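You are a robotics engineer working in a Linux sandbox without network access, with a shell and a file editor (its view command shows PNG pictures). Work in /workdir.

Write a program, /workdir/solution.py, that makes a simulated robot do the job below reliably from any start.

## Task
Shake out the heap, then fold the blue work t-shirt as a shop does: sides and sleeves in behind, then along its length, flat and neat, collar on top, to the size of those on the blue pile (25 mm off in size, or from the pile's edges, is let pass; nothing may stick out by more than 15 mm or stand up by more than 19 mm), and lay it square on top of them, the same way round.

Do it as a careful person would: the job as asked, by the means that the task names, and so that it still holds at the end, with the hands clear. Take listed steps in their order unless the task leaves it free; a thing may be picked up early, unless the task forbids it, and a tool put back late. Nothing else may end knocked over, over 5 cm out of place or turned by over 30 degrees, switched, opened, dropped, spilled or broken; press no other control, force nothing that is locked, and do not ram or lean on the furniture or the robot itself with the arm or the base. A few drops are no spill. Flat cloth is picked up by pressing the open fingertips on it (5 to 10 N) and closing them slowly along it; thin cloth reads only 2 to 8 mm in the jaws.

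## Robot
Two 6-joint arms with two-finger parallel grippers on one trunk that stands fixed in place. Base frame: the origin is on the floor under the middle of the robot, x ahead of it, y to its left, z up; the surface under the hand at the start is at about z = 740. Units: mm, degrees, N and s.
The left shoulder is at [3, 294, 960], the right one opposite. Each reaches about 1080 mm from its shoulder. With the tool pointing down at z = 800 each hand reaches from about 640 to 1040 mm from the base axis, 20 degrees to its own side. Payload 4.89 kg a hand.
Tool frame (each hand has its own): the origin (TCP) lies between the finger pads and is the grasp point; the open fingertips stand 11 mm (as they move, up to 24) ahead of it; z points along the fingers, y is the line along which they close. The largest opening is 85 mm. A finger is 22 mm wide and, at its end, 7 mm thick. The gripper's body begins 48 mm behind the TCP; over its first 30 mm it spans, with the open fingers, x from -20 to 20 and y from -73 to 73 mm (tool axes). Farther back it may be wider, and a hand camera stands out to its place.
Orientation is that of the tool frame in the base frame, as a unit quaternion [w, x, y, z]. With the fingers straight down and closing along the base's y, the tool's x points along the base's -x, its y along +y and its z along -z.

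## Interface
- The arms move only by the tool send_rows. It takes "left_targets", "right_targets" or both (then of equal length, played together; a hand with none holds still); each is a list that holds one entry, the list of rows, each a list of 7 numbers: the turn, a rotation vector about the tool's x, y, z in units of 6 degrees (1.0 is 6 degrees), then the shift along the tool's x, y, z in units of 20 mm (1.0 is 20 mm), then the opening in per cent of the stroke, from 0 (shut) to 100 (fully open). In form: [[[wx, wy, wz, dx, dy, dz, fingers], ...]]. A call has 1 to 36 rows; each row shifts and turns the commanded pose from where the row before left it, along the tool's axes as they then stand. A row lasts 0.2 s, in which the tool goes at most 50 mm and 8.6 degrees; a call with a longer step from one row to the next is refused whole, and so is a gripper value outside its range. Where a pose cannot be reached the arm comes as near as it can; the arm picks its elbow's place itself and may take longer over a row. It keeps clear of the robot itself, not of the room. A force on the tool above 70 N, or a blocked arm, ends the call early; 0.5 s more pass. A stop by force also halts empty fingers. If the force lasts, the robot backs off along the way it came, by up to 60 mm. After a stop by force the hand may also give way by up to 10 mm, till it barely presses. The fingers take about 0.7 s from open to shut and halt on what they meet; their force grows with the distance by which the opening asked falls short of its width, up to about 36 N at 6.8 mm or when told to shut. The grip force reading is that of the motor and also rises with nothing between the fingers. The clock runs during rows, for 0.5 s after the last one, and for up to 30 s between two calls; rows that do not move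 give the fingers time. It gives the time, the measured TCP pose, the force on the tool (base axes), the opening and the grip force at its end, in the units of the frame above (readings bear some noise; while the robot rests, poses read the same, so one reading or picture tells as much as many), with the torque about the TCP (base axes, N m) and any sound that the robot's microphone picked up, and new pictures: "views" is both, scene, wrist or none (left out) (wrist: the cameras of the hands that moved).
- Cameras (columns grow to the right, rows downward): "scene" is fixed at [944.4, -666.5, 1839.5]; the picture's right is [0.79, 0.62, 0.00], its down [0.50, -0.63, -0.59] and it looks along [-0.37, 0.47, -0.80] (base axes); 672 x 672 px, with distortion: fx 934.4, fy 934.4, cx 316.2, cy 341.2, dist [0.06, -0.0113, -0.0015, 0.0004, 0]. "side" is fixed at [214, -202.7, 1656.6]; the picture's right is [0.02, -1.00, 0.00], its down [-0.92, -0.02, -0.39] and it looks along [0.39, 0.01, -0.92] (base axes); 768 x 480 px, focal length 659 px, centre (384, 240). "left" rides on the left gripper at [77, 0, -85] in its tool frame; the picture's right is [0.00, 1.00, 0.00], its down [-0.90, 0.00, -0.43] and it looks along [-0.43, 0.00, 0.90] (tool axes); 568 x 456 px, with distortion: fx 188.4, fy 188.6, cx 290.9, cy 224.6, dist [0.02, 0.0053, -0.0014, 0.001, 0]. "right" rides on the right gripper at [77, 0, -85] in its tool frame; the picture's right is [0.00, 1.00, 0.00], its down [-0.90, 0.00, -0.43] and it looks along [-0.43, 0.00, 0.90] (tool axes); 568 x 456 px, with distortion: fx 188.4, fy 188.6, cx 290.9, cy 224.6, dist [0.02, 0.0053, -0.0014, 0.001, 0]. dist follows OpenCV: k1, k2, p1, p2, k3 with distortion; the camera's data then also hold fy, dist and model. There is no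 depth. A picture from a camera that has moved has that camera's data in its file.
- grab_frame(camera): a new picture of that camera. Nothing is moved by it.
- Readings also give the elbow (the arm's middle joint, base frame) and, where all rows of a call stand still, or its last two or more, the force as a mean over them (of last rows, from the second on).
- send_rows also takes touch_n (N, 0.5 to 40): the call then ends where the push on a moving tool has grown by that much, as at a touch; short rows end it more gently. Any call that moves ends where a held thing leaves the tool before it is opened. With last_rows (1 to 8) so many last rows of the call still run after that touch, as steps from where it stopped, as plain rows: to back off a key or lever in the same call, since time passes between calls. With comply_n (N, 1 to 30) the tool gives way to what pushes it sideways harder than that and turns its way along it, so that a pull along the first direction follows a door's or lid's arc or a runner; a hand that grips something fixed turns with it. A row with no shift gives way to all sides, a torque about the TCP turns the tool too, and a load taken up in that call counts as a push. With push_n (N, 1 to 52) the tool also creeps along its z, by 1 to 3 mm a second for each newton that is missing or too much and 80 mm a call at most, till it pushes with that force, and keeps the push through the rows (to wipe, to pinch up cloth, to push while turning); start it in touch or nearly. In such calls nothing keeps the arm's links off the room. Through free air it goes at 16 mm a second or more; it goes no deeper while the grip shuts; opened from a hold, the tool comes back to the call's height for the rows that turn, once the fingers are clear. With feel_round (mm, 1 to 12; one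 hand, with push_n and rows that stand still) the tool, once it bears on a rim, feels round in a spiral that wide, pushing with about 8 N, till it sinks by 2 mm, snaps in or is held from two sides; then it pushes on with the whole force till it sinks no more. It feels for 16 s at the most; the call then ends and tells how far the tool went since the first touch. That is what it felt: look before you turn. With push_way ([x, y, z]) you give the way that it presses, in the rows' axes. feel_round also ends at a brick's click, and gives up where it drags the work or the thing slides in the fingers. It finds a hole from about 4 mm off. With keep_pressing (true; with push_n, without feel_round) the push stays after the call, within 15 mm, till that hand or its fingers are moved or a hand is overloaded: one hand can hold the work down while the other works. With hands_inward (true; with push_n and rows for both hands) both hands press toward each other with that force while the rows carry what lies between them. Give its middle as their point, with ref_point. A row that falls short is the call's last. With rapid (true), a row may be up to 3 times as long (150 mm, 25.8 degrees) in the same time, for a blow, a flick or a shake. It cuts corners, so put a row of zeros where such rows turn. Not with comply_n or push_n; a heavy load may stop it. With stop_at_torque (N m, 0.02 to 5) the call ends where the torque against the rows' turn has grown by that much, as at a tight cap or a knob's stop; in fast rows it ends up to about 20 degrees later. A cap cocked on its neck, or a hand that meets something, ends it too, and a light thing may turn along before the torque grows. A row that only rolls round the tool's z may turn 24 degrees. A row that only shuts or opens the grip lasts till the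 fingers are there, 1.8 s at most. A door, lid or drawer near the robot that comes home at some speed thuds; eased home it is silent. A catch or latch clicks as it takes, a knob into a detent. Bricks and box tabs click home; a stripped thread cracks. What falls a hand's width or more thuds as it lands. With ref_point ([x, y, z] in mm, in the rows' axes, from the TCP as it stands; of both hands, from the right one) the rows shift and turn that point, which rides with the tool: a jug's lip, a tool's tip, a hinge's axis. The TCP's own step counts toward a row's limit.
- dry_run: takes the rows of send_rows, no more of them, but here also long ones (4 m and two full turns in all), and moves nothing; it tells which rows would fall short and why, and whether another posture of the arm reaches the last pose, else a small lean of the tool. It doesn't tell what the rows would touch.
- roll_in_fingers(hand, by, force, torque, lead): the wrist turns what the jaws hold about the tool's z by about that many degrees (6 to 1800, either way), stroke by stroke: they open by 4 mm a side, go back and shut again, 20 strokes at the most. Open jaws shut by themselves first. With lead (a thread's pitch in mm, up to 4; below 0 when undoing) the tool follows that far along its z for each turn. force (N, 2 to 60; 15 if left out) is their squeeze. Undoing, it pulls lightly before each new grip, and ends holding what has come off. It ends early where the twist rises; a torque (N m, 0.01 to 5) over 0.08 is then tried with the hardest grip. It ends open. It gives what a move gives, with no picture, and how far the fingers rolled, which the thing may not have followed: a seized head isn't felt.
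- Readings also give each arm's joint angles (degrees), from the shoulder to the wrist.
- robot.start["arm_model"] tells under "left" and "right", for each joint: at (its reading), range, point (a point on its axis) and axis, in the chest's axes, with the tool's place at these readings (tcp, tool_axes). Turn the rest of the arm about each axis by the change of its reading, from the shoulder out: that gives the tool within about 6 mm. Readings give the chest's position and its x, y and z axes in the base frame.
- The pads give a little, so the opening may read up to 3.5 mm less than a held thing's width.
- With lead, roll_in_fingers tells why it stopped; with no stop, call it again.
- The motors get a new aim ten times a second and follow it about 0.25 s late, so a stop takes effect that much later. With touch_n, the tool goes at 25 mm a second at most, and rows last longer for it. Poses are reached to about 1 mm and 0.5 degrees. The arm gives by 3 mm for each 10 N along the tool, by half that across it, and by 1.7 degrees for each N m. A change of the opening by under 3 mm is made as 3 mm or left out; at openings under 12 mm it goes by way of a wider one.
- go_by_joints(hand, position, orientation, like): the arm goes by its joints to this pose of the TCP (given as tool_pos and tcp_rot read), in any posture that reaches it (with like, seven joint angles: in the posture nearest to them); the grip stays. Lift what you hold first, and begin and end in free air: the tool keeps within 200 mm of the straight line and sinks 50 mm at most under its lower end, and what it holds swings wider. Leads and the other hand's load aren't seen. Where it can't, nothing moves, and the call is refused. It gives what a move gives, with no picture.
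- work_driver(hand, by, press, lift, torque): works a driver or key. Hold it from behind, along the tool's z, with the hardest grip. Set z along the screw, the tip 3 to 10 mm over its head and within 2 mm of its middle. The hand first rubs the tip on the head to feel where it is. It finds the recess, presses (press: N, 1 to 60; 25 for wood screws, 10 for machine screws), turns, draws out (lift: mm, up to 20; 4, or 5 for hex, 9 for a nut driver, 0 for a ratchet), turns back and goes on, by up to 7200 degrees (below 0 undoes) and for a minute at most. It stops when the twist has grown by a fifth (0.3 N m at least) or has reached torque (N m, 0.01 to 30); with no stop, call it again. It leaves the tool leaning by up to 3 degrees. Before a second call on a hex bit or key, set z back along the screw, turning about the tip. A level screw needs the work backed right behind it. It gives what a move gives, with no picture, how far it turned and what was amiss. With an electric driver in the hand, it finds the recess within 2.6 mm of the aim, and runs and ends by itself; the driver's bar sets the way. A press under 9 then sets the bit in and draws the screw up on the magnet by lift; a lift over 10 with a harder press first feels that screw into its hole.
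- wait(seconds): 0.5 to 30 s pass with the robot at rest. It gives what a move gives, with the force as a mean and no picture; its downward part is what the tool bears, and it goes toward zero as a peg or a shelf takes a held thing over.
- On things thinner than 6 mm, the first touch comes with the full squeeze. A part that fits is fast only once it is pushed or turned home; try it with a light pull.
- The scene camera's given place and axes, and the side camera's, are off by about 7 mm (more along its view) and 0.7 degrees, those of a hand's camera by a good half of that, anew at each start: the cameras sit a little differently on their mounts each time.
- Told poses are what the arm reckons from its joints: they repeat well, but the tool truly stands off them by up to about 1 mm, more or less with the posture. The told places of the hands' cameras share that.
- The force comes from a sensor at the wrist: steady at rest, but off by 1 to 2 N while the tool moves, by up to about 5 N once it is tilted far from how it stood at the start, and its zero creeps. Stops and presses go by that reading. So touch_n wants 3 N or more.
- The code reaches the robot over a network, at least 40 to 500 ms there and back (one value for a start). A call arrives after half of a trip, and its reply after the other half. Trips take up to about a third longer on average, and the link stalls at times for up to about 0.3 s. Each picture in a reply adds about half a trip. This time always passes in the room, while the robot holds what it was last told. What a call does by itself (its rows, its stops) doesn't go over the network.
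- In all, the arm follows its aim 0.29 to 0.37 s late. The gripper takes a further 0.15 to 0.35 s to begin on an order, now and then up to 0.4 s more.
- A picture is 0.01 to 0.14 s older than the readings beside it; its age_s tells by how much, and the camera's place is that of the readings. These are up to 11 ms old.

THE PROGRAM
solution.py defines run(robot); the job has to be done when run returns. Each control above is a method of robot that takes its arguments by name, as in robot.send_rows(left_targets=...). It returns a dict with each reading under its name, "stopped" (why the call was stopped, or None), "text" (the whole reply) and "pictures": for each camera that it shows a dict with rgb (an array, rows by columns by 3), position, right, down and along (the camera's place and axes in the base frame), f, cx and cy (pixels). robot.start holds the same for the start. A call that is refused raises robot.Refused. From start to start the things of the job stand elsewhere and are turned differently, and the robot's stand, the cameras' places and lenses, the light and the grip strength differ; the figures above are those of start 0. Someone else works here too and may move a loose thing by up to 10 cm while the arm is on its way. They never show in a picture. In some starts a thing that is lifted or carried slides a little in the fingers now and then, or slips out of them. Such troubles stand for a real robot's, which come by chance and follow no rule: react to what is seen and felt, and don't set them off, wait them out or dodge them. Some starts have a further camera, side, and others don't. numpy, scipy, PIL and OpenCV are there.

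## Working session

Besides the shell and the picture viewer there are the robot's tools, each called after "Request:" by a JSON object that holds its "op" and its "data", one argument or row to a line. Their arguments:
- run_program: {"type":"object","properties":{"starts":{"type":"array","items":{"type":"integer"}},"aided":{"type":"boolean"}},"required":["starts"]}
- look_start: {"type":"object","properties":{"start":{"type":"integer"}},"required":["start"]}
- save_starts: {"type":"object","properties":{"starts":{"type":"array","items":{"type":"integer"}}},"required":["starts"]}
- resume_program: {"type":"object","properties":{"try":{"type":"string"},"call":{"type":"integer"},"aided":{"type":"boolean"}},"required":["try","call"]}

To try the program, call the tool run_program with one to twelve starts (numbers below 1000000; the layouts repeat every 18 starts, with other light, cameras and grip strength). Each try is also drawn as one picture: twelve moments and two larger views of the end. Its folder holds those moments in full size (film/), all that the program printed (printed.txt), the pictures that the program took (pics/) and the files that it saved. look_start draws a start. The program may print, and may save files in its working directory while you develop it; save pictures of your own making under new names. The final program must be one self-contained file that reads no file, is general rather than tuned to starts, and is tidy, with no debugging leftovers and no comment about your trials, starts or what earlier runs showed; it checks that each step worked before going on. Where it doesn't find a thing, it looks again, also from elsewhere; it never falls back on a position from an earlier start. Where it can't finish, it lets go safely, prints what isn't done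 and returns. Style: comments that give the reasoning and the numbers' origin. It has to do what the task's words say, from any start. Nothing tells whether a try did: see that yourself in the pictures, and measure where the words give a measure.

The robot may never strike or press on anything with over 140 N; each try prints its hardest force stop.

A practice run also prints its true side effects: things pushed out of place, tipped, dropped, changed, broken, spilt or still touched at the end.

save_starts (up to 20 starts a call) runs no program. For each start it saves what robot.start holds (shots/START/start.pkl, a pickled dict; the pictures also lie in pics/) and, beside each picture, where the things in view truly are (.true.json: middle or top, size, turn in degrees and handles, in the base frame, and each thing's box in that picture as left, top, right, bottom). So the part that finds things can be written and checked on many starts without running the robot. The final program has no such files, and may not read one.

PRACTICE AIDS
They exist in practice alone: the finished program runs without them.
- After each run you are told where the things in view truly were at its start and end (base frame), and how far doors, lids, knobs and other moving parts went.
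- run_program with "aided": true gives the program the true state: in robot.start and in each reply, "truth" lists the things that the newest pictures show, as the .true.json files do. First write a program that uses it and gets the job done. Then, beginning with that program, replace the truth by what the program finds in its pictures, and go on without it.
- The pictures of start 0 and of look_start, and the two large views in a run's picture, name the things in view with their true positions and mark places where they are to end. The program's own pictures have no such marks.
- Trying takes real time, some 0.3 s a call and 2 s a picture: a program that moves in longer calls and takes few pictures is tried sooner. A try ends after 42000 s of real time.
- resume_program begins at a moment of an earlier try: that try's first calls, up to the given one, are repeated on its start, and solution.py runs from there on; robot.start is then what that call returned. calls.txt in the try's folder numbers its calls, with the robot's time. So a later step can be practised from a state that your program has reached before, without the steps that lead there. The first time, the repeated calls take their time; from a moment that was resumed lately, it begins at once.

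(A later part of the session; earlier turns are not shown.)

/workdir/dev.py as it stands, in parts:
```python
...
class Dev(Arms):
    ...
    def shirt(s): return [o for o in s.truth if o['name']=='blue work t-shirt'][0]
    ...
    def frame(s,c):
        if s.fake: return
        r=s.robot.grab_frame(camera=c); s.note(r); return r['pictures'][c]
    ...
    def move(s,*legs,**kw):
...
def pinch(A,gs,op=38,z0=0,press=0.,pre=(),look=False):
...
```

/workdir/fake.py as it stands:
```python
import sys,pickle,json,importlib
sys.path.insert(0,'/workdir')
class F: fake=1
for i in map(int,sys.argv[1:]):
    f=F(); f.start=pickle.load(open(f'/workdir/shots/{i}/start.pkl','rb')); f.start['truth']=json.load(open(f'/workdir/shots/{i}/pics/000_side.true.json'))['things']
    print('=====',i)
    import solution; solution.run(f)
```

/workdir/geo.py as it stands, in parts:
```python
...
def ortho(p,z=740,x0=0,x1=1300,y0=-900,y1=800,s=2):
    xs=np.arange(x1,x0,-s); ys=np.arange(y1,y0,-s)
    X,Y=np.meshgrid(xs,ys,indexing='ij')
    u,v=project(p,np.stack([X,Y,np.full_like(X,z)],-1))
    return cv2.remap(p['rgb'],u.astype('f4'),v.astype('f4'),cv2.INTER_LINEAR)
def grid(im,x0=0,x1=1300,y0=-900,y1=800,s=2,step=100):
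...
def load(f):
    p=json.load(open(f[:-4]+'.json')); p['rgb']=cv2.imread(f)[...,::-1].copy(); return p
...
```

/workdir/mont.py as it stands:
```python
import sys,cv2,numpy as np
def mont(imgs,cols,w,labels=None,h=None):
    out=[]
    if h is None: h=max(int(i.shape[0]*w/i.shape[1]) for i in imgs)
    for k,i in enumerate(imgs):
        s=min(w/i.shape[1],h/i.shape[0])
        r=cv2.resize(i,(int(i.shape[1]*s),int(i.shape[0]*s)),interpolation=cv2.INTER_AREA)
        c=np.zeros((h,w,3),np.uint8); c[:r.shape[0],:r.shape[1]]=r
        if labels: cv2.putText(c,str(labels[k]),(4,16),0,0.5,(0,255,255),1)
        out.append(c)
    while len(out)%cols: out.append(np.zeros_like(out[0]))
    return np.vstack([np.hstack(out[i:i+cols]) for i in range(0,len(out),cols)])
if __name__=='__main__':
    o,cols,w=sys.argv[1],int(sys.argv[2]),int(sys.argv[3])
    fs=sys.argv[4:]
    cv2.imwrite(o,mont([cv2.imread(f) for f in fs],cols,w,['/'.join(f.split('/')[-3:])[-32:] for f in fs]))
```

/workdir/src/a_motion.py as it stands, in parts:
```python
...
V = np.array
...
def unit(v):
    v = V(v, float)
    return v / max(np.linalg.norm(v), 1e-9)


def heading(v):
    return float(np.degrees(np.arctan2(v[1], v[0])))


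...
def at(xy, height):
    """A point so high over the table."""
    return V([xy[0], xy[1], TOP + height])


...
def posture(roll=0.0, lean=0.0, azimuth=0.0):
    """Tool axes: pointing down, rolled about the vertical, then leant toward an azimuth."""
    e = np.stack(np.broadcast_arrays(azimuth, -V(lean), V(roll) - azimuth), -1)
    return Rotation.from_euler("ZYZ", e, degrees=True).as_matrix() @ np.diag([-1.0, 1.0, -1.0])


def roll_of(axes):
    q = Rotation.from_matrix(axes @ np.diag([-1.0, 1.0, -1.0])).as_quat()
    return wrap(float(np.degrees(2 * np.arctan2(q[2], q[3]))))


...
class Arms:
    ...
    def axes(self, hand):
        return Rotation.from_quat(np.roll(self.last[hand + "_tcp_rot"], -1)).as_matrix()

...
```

```bash
cd /workdir; for s in 3 4; do grep -v "^-- " runs/008_start$s/printed.txt | cut -c1-150 | head -42; done; ls runs/008_start3/pics/*.png | xargs -n1 basename | tr '\n' ' '; cat runs/008_start3/calls.txt | tr '\n' ';'; python3 mont.py v/a.png 5 380 runs/008_start3/pics/00[3-9]*.png runs/008_start3/pics/0[12]*.png;  python3 mont.py v/b.png 5 380 runs/008_start4/pics/00[3-9]*.png runs/008_start4/pics/01[0-5]*.png
```

```text
start 19:42:26
   real 26.6 clock 3.9  
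   left is [458.8 -43.3 765.7] err [ 0.1 -0.9  2.2] F [0.1, 0.1, 6.3] w 38.4 0.7
   right is [ 644.8 -400.  1139.9] err [-0.2  0.  -0.1] F [0.2, 0.2, 0.0] w 38.1 0.1
   truth [[440, 61, 742], [570, 59, 742], [444, -54, 746], [490, 117, 741]] neck [687.0, 3.0, 746.0] open 0.13 top 860.0
   real 69.7 clock 7.1  
   left is [458.8 -42.  767. ] err [0.1 0.4 0.8] F [2.0, 0.1, 7.2] w 4.5 37.2
   truth [[440, 61, 742], [570, 58, 741], [456, -42, 749], [490, 117, 741]] neck [686.0, 1.0, 746.0] open 0.13 top 859.0
   real 151.0 clock 16.4  
   left is [ 467.6  438.9 1068.6] err [ 2.6 -1.1 -1.4] F [-0.2, 0.5, -1.2] w 4.0 37.3
   right is [ 644.4  -19.8 1039.1] err [-0.6  0.2 -0.9] F [0.3, -0.6, 0.0] w 38.1 0.1
   truth [[698, 44, 742], [694, 166, 767], [469, 435, 1051], [816, 59, 761]] neck [514.0, 232.0, 782.0] open 0.26 top 1065.0
   real 35.9 clock 19.2  
   right is [689.8  60.9 769. ] err [0.9 1.4 5.5] F [-0.5, -0.4, 10.7] w 38.4 2.0
   truth [[696, 45, 741], [694, 166, 767], [468, 435, 1051], [816, 59, 761]] neck [514.0, 233.0, 782.0] open 0.26 top 1065.0
   real 123.7 clock 26.6  
   right is [691.1  59.5 769.5] err [ 2.2 -0.   3.3] F [1.2, -0.1, 17.7] w 3.2 15.1
   truth [[692, 53, 740], [699, 161, 765], [468, 435, 1051], [820, 59, 760]] neck [519.0, 223.0, 786.0] open 0.26 top 1065.0
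   real 61.0 clock 31.6  
   left is [ 646.3  366.3 1299.9] err [ 1.3 -3.7 -0.1] F [-0.9, -8.4, -1.5] w 4.5 36.4
   right is [ 644.8 -318.9 1292.7] err [-0.2  1.1 -7.3] F [0.8, 9.4, -1.0] w 2.9 37.4
   truth [[652, -385, 1109], [672, -124, 1128], [648, 362, 1282], [643, -61, 769]] neck [688.0, 258.0, 962.0] open 0.12 top 1299.0
   real 14.5 clock 32.8 stopped in row 3 (left hand): the force on the tool changed by as much as was asked; the commanded pose now lies on the row's 
   left is [ 646.4  368.7 1300.9] err [  1.4 -31.3   0.9] F [-0.8, -9.1, -1.2] w 4.8 36.7
   right is [ 644.7 -322.6 1294. ] err [-0.3 27.4 -6. ] F [0.9, 9.5, -0.6] w 2.9 36.5
   truth [[656, -384, 1110], [672, -128, 1133], [648, 365, 1283], [647, -71, 776]] neck [689.0, 253.0, 965.0] open 0.12 top 1301.0
   truth [[659, -383, 1109], [673, -125, 1132], [648, 365, 1283], [643, -63, 775]] neck [689.0, 256.0, 965.0] open 0.12 top 1301.0
   real 99.4 clock 42.7  
   left is [384.8 508.1 810. ] err [-0.2  8.1  0. ] F [0.0, -0.2, 0.3] w 4.0 36.8
   right is [ 644.3  -23.2 1184.9] err [-0.7 -3.2 -5.1] F [0.1, -0.3, -0.2] w 38.1 0.1
   truth [[305, -35, 663], [461, 139, 758], [384, 507, 791], [816, 27, 747]] neck [716.0, 396.0, 742.0] open 0.61 top 808.0
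   truth [[305, -35, 664], [461, 139, 758], [385, 507, 791], [816, 27, 747]] neck [716.0, 396.0, 742.0] open 0.61 top 808.0
   real 31.9 clock 46.2  
   right is [802.   37.3 765.7] err [ 0.5 -0.4  2.2] F [-0.5, -0.8, 4.3] w 38.4 0.7
   truth [[305, -35, 664], [461, 139, 758], [384, 507, 791], [817, 27, 741]] neck [716.0, 396.0, 742.0] open 0.61 top 808.0
   real 29.8 clock 48.8  
   right is [802.2  37.6 767.2] err [ 0.7 -0.1  1. ] F [0.4, 1.0, 6.1] w 2.4 23.4
   truth [[305, -44, 673], [463, 138, 757], [384, 507, 791], [803, 40, 741]] neck [719.0, 389.0, 742.0] open 0.61 top 808.0
   real 50.3 clock 53.4  
   left is [ 645.6  371.2 1380. ] err [0.6 1.2 0. ] F [-0.5, -0.6, -1.4] w 4.0 37.2
   right is [ 642.6 -269.2 1378. ] err [-2.4  0.8 -2. ] F [0.8, 1.3, -1.0] w 2.4 23.2
   truth [[653, -135, 815], [640, 321, 868], [648, 367, 1361], [650, -270, 1353]] neck [706.0, 49.0, 1222.0] open 0.15 top 1379.0
start 19:42:25
   real 30.0 clock 4.7  
   left is [ 453.4 -180.5  765.8] err [-0.6  0.1  2.3] F [-0.5, 1.0, 7.4] w 38.4 0.7
   right is [ 601.8 -452.4 1139.9] err [-0.2  0.6 -0.1] F [-0.3, 0.2, 0.0] w 37.9 0.0
   truth [[421, -80, 742], [550, -64, 742], [441, -193, 743], [463, -18, 741]] neck [674.0, -103.0, 745.0] open 0.13 top 874.0
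   real 64.2 clock 7.6  
   left is [ 455.4 -180.5  767.3] err [1.4 0.1 1.1] F [2.3, 0.9, 9.0] w 4.8 20.8
   truth [[421, -80, 742], [550, -65, 741], [455, -182, 746], [463, -18, 741]] neck [673.0, -105.0, 746.0] open 0.13 top 872.0
   real 156.1 clock 17.5  
   left is [ 421.8  386.5 1067.3] err [-0.2 -0.5 -2.7] F [0.5, 0.2, 0.5] w 4.1 34.5
   right is [ 601.6  -73.5 1040.4] err [-0.4 -0.5  0.4] F [-0.1, -0.5, 0.6] w 37.9 0.0
   truth [[696, 6, 742], [668, 104, 767], [426, 382, 1046], [772, -19, 765]] neck [490.0, 205.0, 765.0] open 0.23 top 1064.0
   real 36.4 clock 20.7  
   right is [686.2  21.4 769.1] err [0.7 0.8 5.6] F [-1.8, -1.2, 12.0] w 38.4 1.2
   truth [[691, 0, 741], [671, 104, 760], [426, 382, 1047], [769, -21, 765]] neck [491.0, 203.0, 768.0] open 0.23 top 1064.0
   real 130.0 clock 28.3  
   right is [685.7  22.6 769.7] err [0.2 2.  3.5] F [-3.5, 3.7, 18.6] w 3.1 15.5
   truth [[694, -4, 741], [675, 97, 758], [425, 382, 1047], [747, -30, 763]] neck [494.0, 189.0, 775.0] open 0.24 top 1064.0
   real 68.9 clock 33.6  
   left is [ 603.9  311.1 1299.4] err [ 1.9 -5.9 -0.6] F [0.1, -14.8, -0.2] w 4.8 35.1
   right is [ 603.6 -366.3 1296.2] err [ 1.6  6.7 -3.8] F [0.0, 16.0, -0.5] w 2.9 34.9
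   truth [[587, -194, 753], [588, 203, 821], [608, 306, 1279], [611, -392, 1203]] neck [563.0, -79.0, 1247.0] open 0.16 top 1296.0
   real 16.1 clock 35.0 stopped in row 3 (left hand): the force on the tool changed by as much as was asked; the commanded pose now lies on the row's 
   left is [ 603.6  310.6 1299.4] err [  1.6 -36.4  -0.6] F [0.0, -14.3, 0.1] w 4.8 35.1
   right is [ 602.9 -366.2 1297.2] err [ 0.9 36.8 -2.8] F [0.3, 14.3, -0.3] w 2.9 35.3
   truth [[593, -199, 752], [589, 207, 818], [607, 306, 1279], [608, -391, 1204]] neck [561.0, -80.0, 1248.0] open 0.17 top 1296.0
   truth [[598, -198, 752], [585, 202, 818], [607, 305, 1279], [608, -392, 1205]] neck [561.0, -80.0, 1247.0] open 0.17 top 1296.0
   real 106.2 clock 46.0  
   left is [340.6 460.6 812.6] err [-1.4 13.6  2.6] F [0.5, -0.5, 0.5] w 4.1 34.9
   right is [ 607.8  -80.7 1180.3] err [ 5.8 -7.7 -9.7] F [0.0, -0.3, -0.5] w 37.9 0.1
   truth [[571, -62, 742], [764, 320, 742], [337, 468, 792], [267, 397, 735]] neck [347.0, 463.0, 700.0] open 0.55 top 807.0
   truth [[571, -62, 742], [764, 320, 742], [337, 468, 792], [267, 397, 735]] neck [347.0, 463.0, 700.0] open 0.55 top 807.0
   real 33.2 clock 50.3  ['right hand out of reach, approached as far as the arm can: row 14 (row 14: the arm would meet the other arm; short by 4.0 m
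   right is [334.2 317.1 886.7] err [ 49.9 -74.8 123.2] F [-0.3, -1.3, 1.4] w 37.9 0.1
   truth [[571, -62, 742], [764, 320, 742], [337, 468, 792], [267, 397, 735]] neck [347.0, 463.0, 700.0] open 0.55 top 807.0
   real 16.8 clock 52.1  ['right hand out of reach, approached as far as the arm can: row 1 (row 1: the arm would meet the other arm; short by 38.0 mm
   right is [334.3 317.  886.6] err [ 50.  -74.9 120.4] F [-0.4, -1.5, 1.2] w 28.1 0.0
   truth [[571, -62, 742], [764, 320, 742], [337, 468, 792], [267, 397, 735]] neck [347.0, 463.0, 700.0] open 0.55 top 807.0
   real 64.1 clock 58.8  
   left is [ 601.2  316.  1379.8] err [-0.8 -1.  -0.2] F [-0.1, -0.3, -1.5] w 4.1 34.7
   right is [ 604.  -321.5 1381.5] err [2.  1.5 1.5] F [-1.0, 0.2, 0.3] w 0.0 27.4
   truth [[608, 94, 743], [623, 389, 860], [602, 315, 1358], [537, 331, 748]] neck [549.0, 360.0, 1024.0] open 0.13 top 1373.0
000_left.png 000_right.png 000_scene.png 000_side.png 006_left.png 006_right.png 007_right.png 008_right.png 011_left.png 011_right.png 013_side.png 016_left.png 016_right.png 017_side.png 018_right.png 019_right.png 022_left.png 022_right.png 024_side.png 025_left.png 025_right.png 027_side.png 028_left.png 028_right.png 029_side.png 1 3.9 s send_rows;2 7.1 s send_rows;3 15.0 s send_rows;4 16.4 s send_rows;5 19.2 s send_rows;6 26.6 s send_rows;7 31.6 s send_rows;8 32.8 s send_rows;9 32.9 s grab_frame;10 41.7 s send_rows;11 42.7 s send_rows;12 42.9 s grab_frame;13 46.2 s send_rows;14 48.8 s send_rows;15 53.4 s send_rows;16 55.5 s send_rows;17 55.7 s grab_frame;18 62.0 s send_rows;19 62.1 s grab_frame;20 66.7 s send_rows;21 66.8 s grab_frame;
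```

View /workdir/v/a.png

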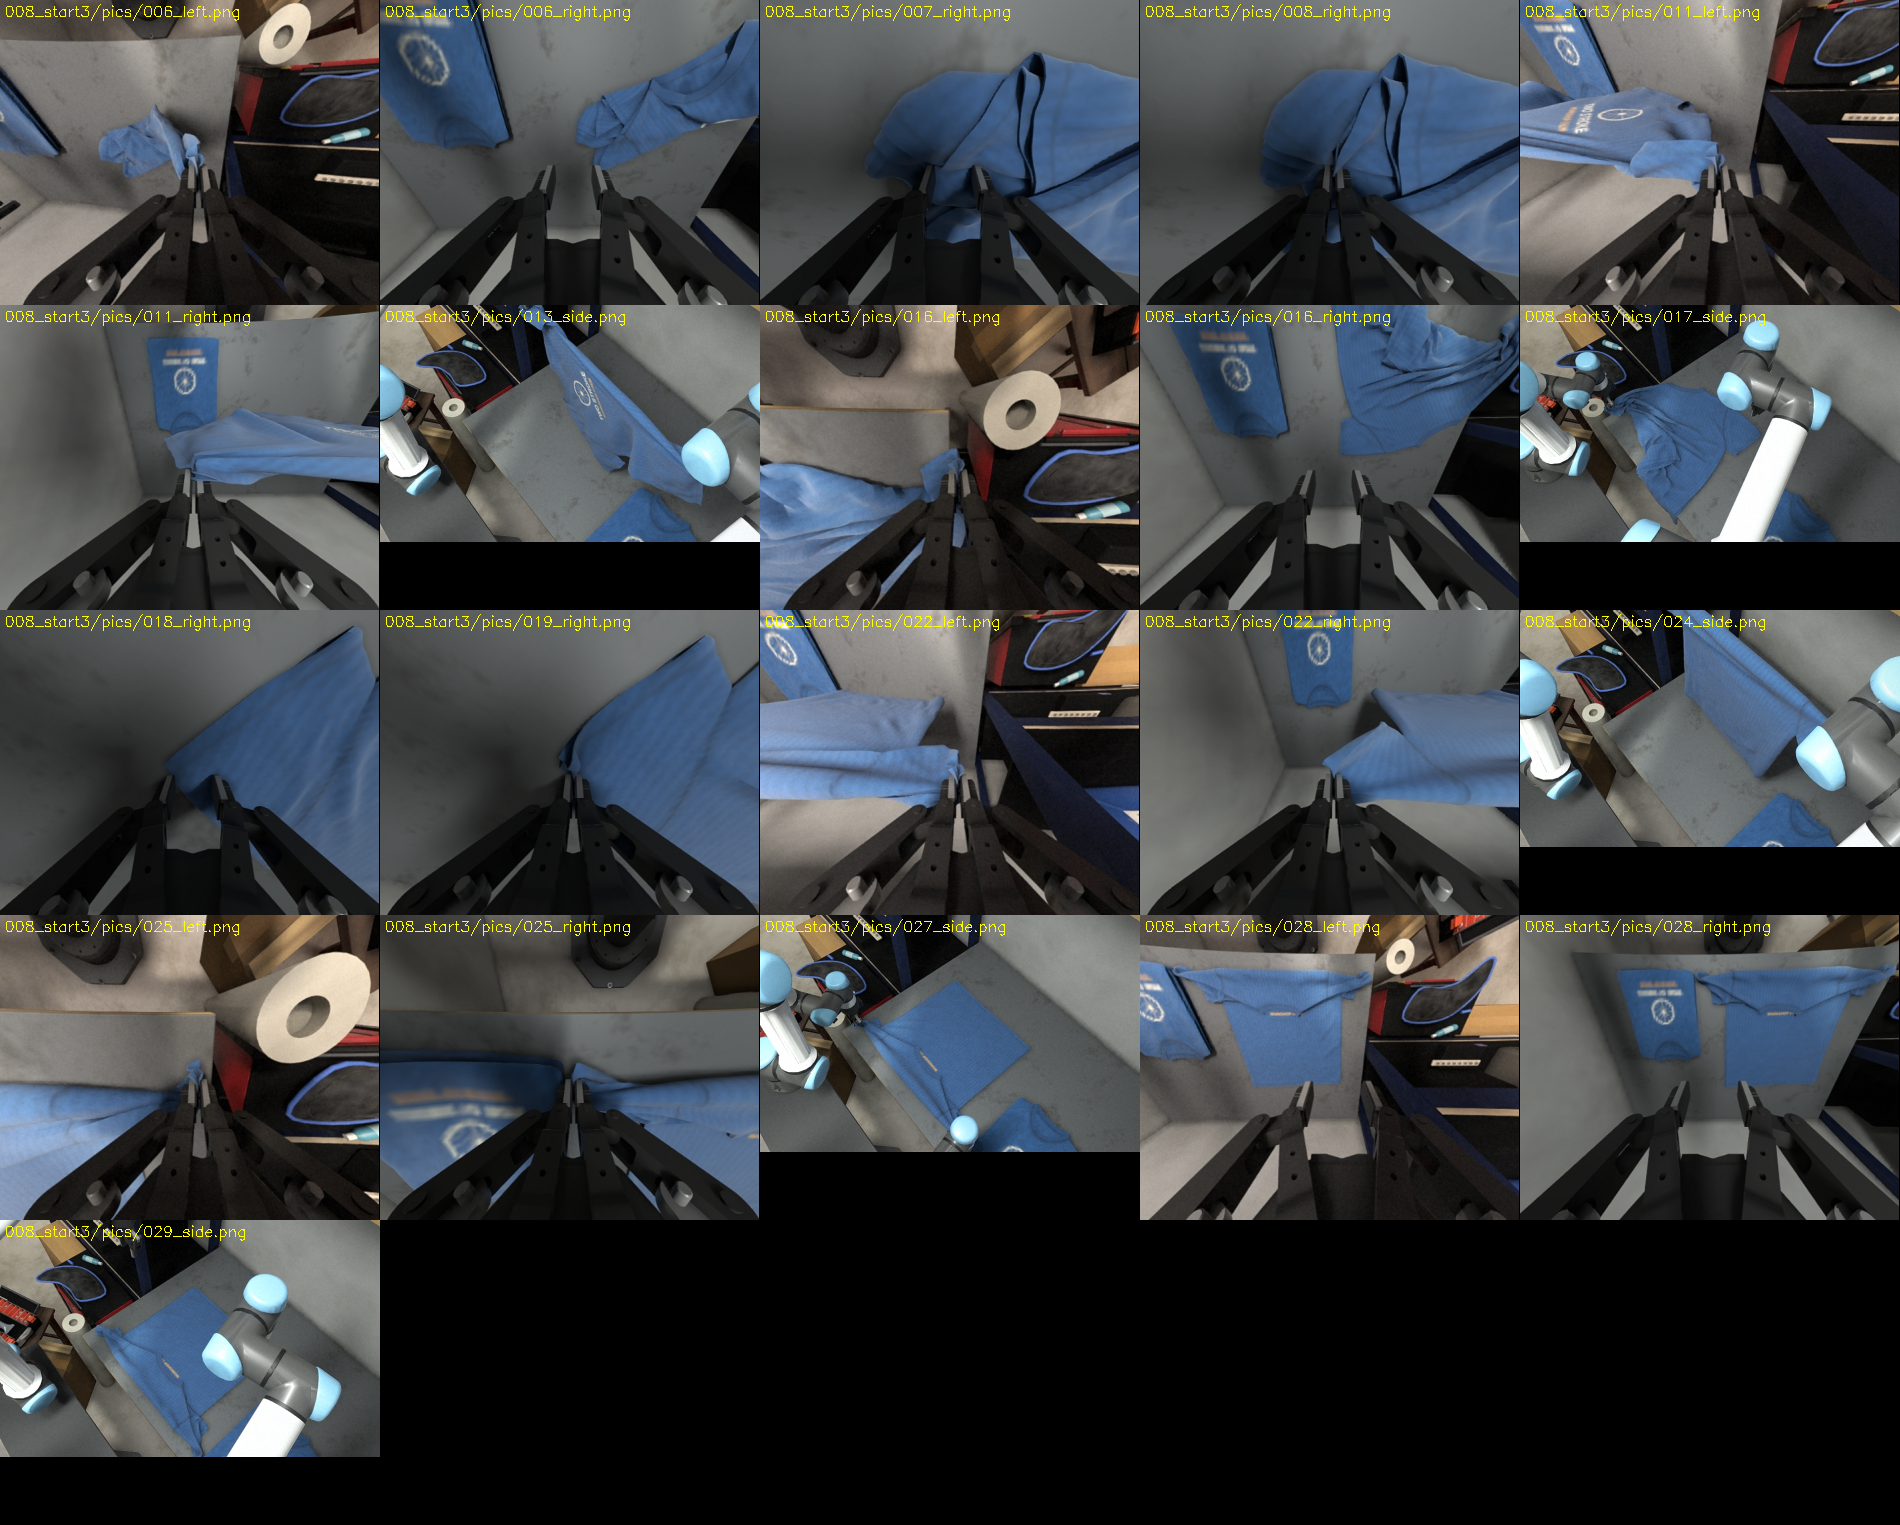

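View /workdir/v/b.png

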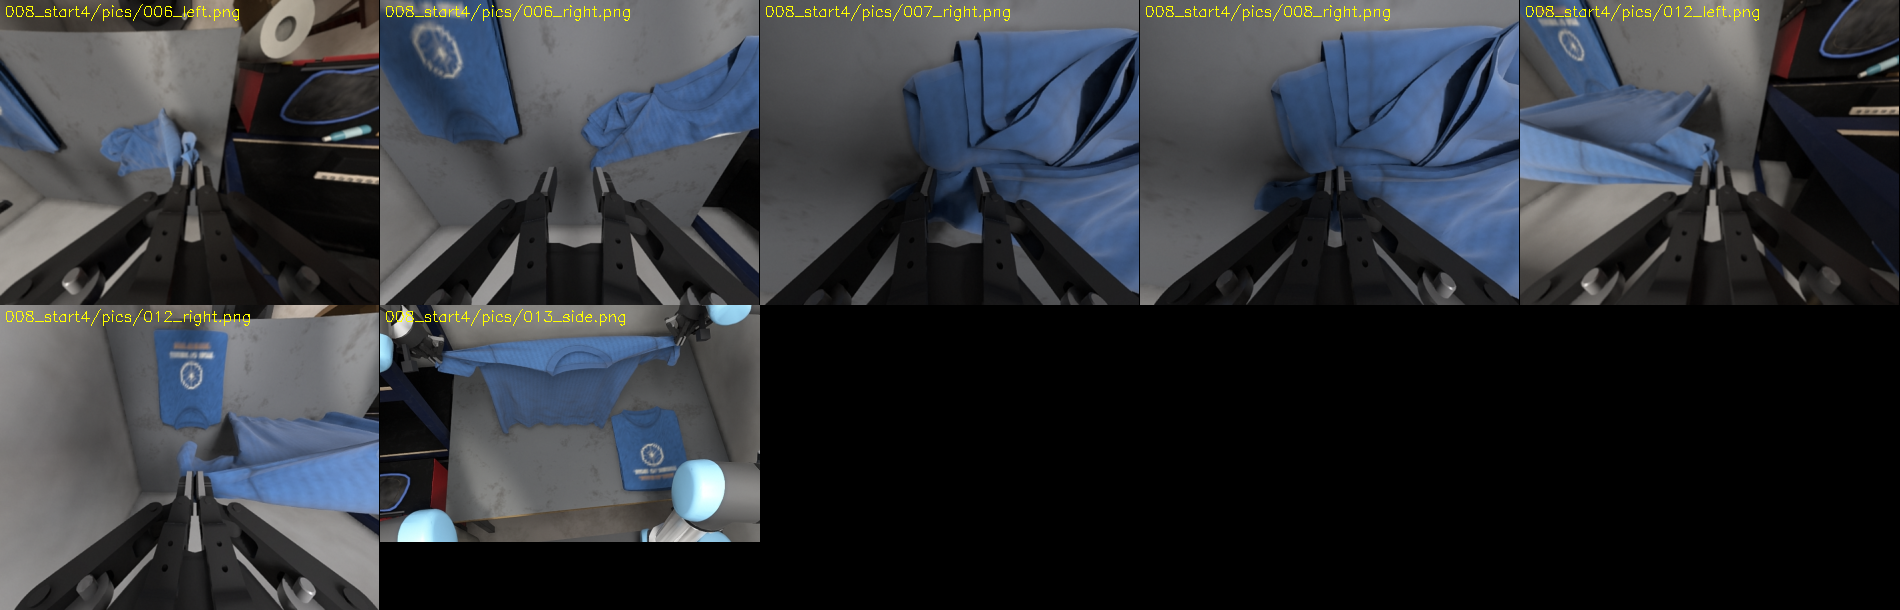

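```bash
cd /workdir; python3 -c "
from geo import *; from mont import mont
k=dict(x0=250,x1=1050,y0=-400,y1=600,s=1)
ims=[grid(ortho(load(f'runs/008_start3/pics/{n}.png'),**k),**k)[...,::-1] for n in ['028_left','028_right','016_right','017_side']]
cv2.imwrite('v/a.png',mont(ims,2,950))
"
```

```text
(no output)
```

View /workdir/v/a.png

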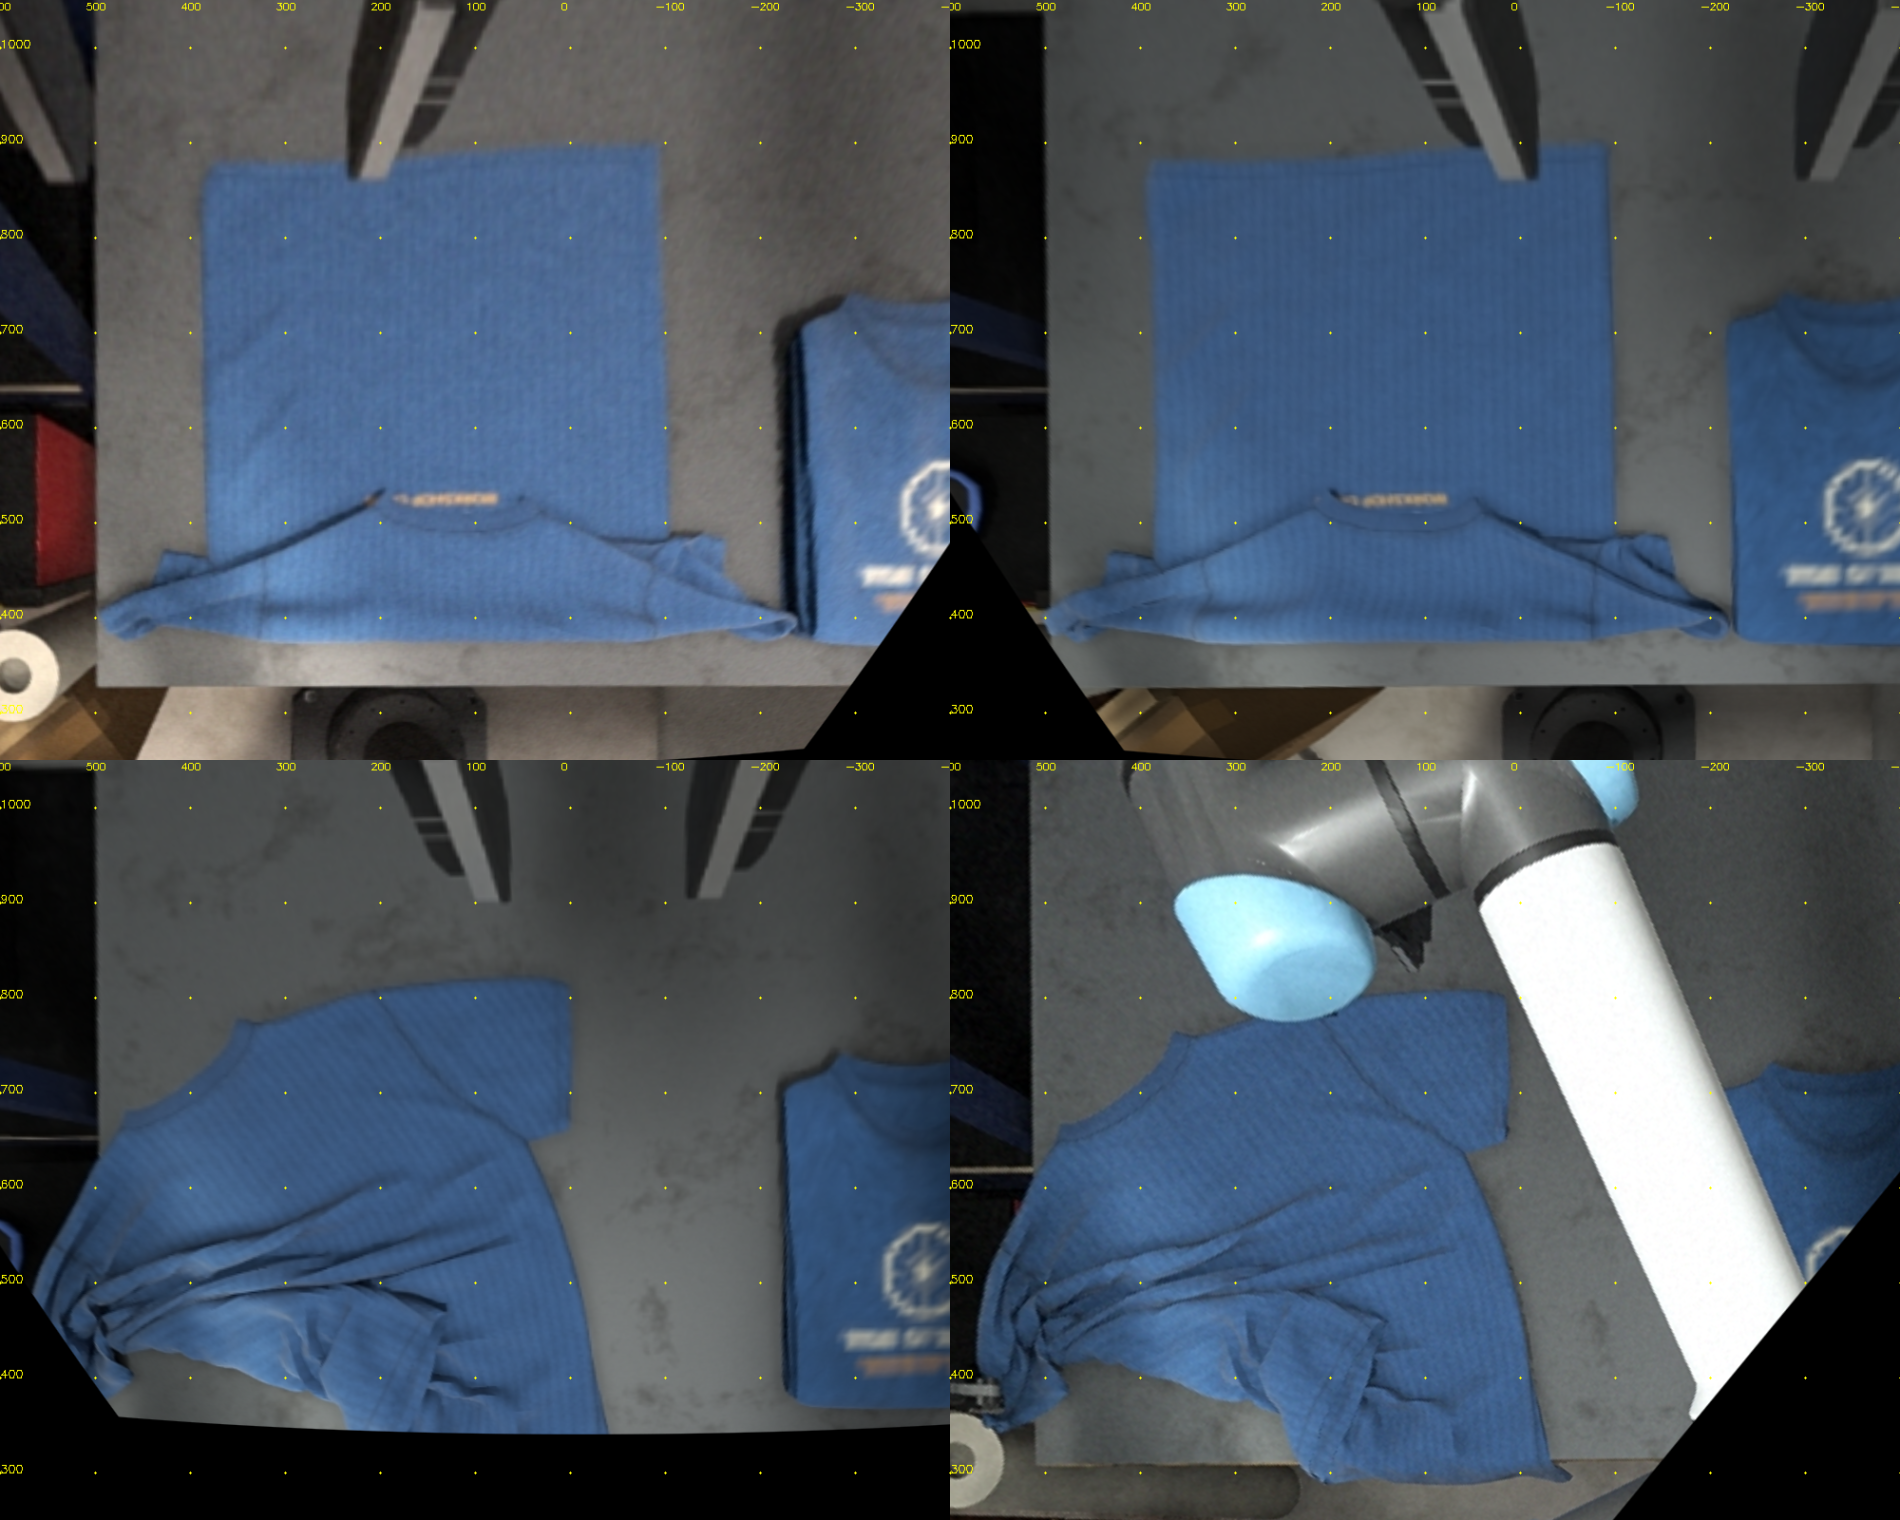

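```bash
cd /workdir; cat >> dev.py <<'E'
def arc(A,h,g,to,roll,n=5,k=0.85,end=8):
    g=V(g[:2]); to=V(to[:2]); r=np.linalg.norm(to-g)/2; legs=[]
    for t in np.linspace(0,np.pi,n+1)[1:]:
        legs.append({h:dict(p=at((g+to)/2-(to-g)/2*np.cos(t),24+end+k*r*np.sin(t)),roll=roll),'step':40})
    return legs
E
cat > solution.py <<'E'
import sys; sys.path.insert(0,'/workdir')
from dev import *
def run(robot):
    A=Dev(robot); print('start',time.strftime('%T')); fake=A.fake
    A.corner=X0,YL=(322,500)
    T=lambda x,y,z: V([X0+x,YL-y,740.+z])
    P=lambda *a,**k: dict(p=T(*a),**k)
    pinch(A,dict(left=(V([856,366]),-90),right=(V([877,-84]),90)),op=32,look=True)
    A.move(dict(left=P(540,180,120),right=P(540,630,120)),dict(left=P(100,195,720,roll=0),right=P(100,645,720,roll=0)),dict(left=P(-60,195,720),right=P(-60,650,720)),dict(left={},rows=3),look=True); A.frame('side')
    A.move(dict(left=P(60,195,650),right=P(60,650,650)),dict(left=P(640,195,70),right=P(640,650,70)),dict(left=P(690,195,30),right=P(690,650,30)),look=True)
    A.move(dict(left=dict(open=40),right=dict(open=40),rows=3),dict(left=P(660,195,100),right=P(660,650,100)),dict(left=P(300,200,550,axes=posture()),right=P(300,650,550,axes=posture())),look=True); A.frame('side')
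    t=A.shirt(); C=V(t['own_corners'])[:,:2]; N=V(t['neck'][:2])
    if fake: C=V([T(690,660,0),T(690,180,0),T(150,60,0),T(150,780,0)])[:,:2]; N=T(20,420,0)[:2]
    a=unit((C[0]+C[1])/2-N); u=V([-a[1],a[0]])
    uv=lambda p: V([(p-N)@u,(p-N)@a]); print([uv(c) for c in C])
    for h,s in (('right',-1),('left',1)):
        i=2 if uv(C[2])[0]*s>0 else 3; j=0 if uv(C[0])[0]*s>0 else 1
        for g,to in ((C[i]-s*u*18+a*8,N+u*s*(280-345)+a*135),(C[j]-s*u*12-a*40,C[j]-a*40+u*s*(280-228-abs(uv(C[j])[0])))):
            pinch(A,{h:(g,heading(-s*u))},op=32)
            r=roll_of(A.axes(h))
            A.move(*arc(A,h,g,to,r),{h:dict(open=40),'rows':3},{h:dict(p=at(to,100))},{h:P(300,420-s*220,450,axes=posture(),open=32)},look=True)
    A.frame('side')
    print('end',time.strftime('%T'))
E
python3 fake.py 3
```

```text
===== 3
start 20:01:52
-- rows 13 {'room': 31, 'limits': 67, 'arms': 312} cpu 0.06 maxlean {'left': 36, 'right': 0}
-- rows 5 {'room': 31, 'limits': 81, 'arms': 312} cpu 0.03 maxlean {'left': 36, 'right': 0}
-- rows 30 {'room': 24, 'limits': 42, 'arms': 298} cpu 0.1 maxlean {'left': 36, 'right': 12}
-- rows 25 {'room': 41, 'limits': 43, 'arms': 294} cpu 0.08 maxlean {'left': 24, 'right': 24}
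-- rows 17 {'room': 39, 'limits': 43, 'arms': 294} cpu 0.05 maxlean {'left': 24, 'right': 24}
[array([-240.,  670.]), array([240., 670.]), array([360., 130.]), array([-360.,  130.])]
-- rows 16 {'room': 72, 'limits': 92, 'arms': 317} cpu 0.01 maxlean {'right': 0}
-- rows 5 {'room': 72, 'limits': 92, 'arms': 436} cpu 0.01 maxlean {'right': 0}
-- rows 33 {'room': 80, 'limits': 98, 'arms': 189} cpu 0.04 maxlean {'right': 0}
-- rows 16 {'room': 72, 'limits': 37, 'arms': 321} cpu 0.01 maxlean {'right': 12}
-- rows 5 {'room': 73, 'limits': 47, 'arms': 432} cpu 0.01 maxlean {'right': 12}
-- rows 27 {'room': 56, 'limits': 43, 'arms': 270} cpu 0.05 maxlean {'right': 36}
-- rows 16 {'room': 72, 'limits': 78, 'arms': 312} cpu 0.01 maxlean {'left': 0}
-- rows 5 {'room': 72, 'limits': 78, 'arms': 455} cpu 0.01 maxlean {'left': 0}
-- rows 33 {'room': 80, 'limits': 82, 'arms': 145} cpu 0.04 maxlean {'left': 0}
-- rows 16 {'room': 8, 'limits': 107, 'arms': 289} cpu 0.01 maxlean {'left': 12}
-- rows 5 {'room': 8, 'limits': 118, 'arms': 349} cpu 0.01 maxlean {'left': 12}
-- rows 27 {'room': 31, 'limits': 51, 'arms': 241} cpu 0.05 maxlean {'left': 24}
end 20:01:53
```

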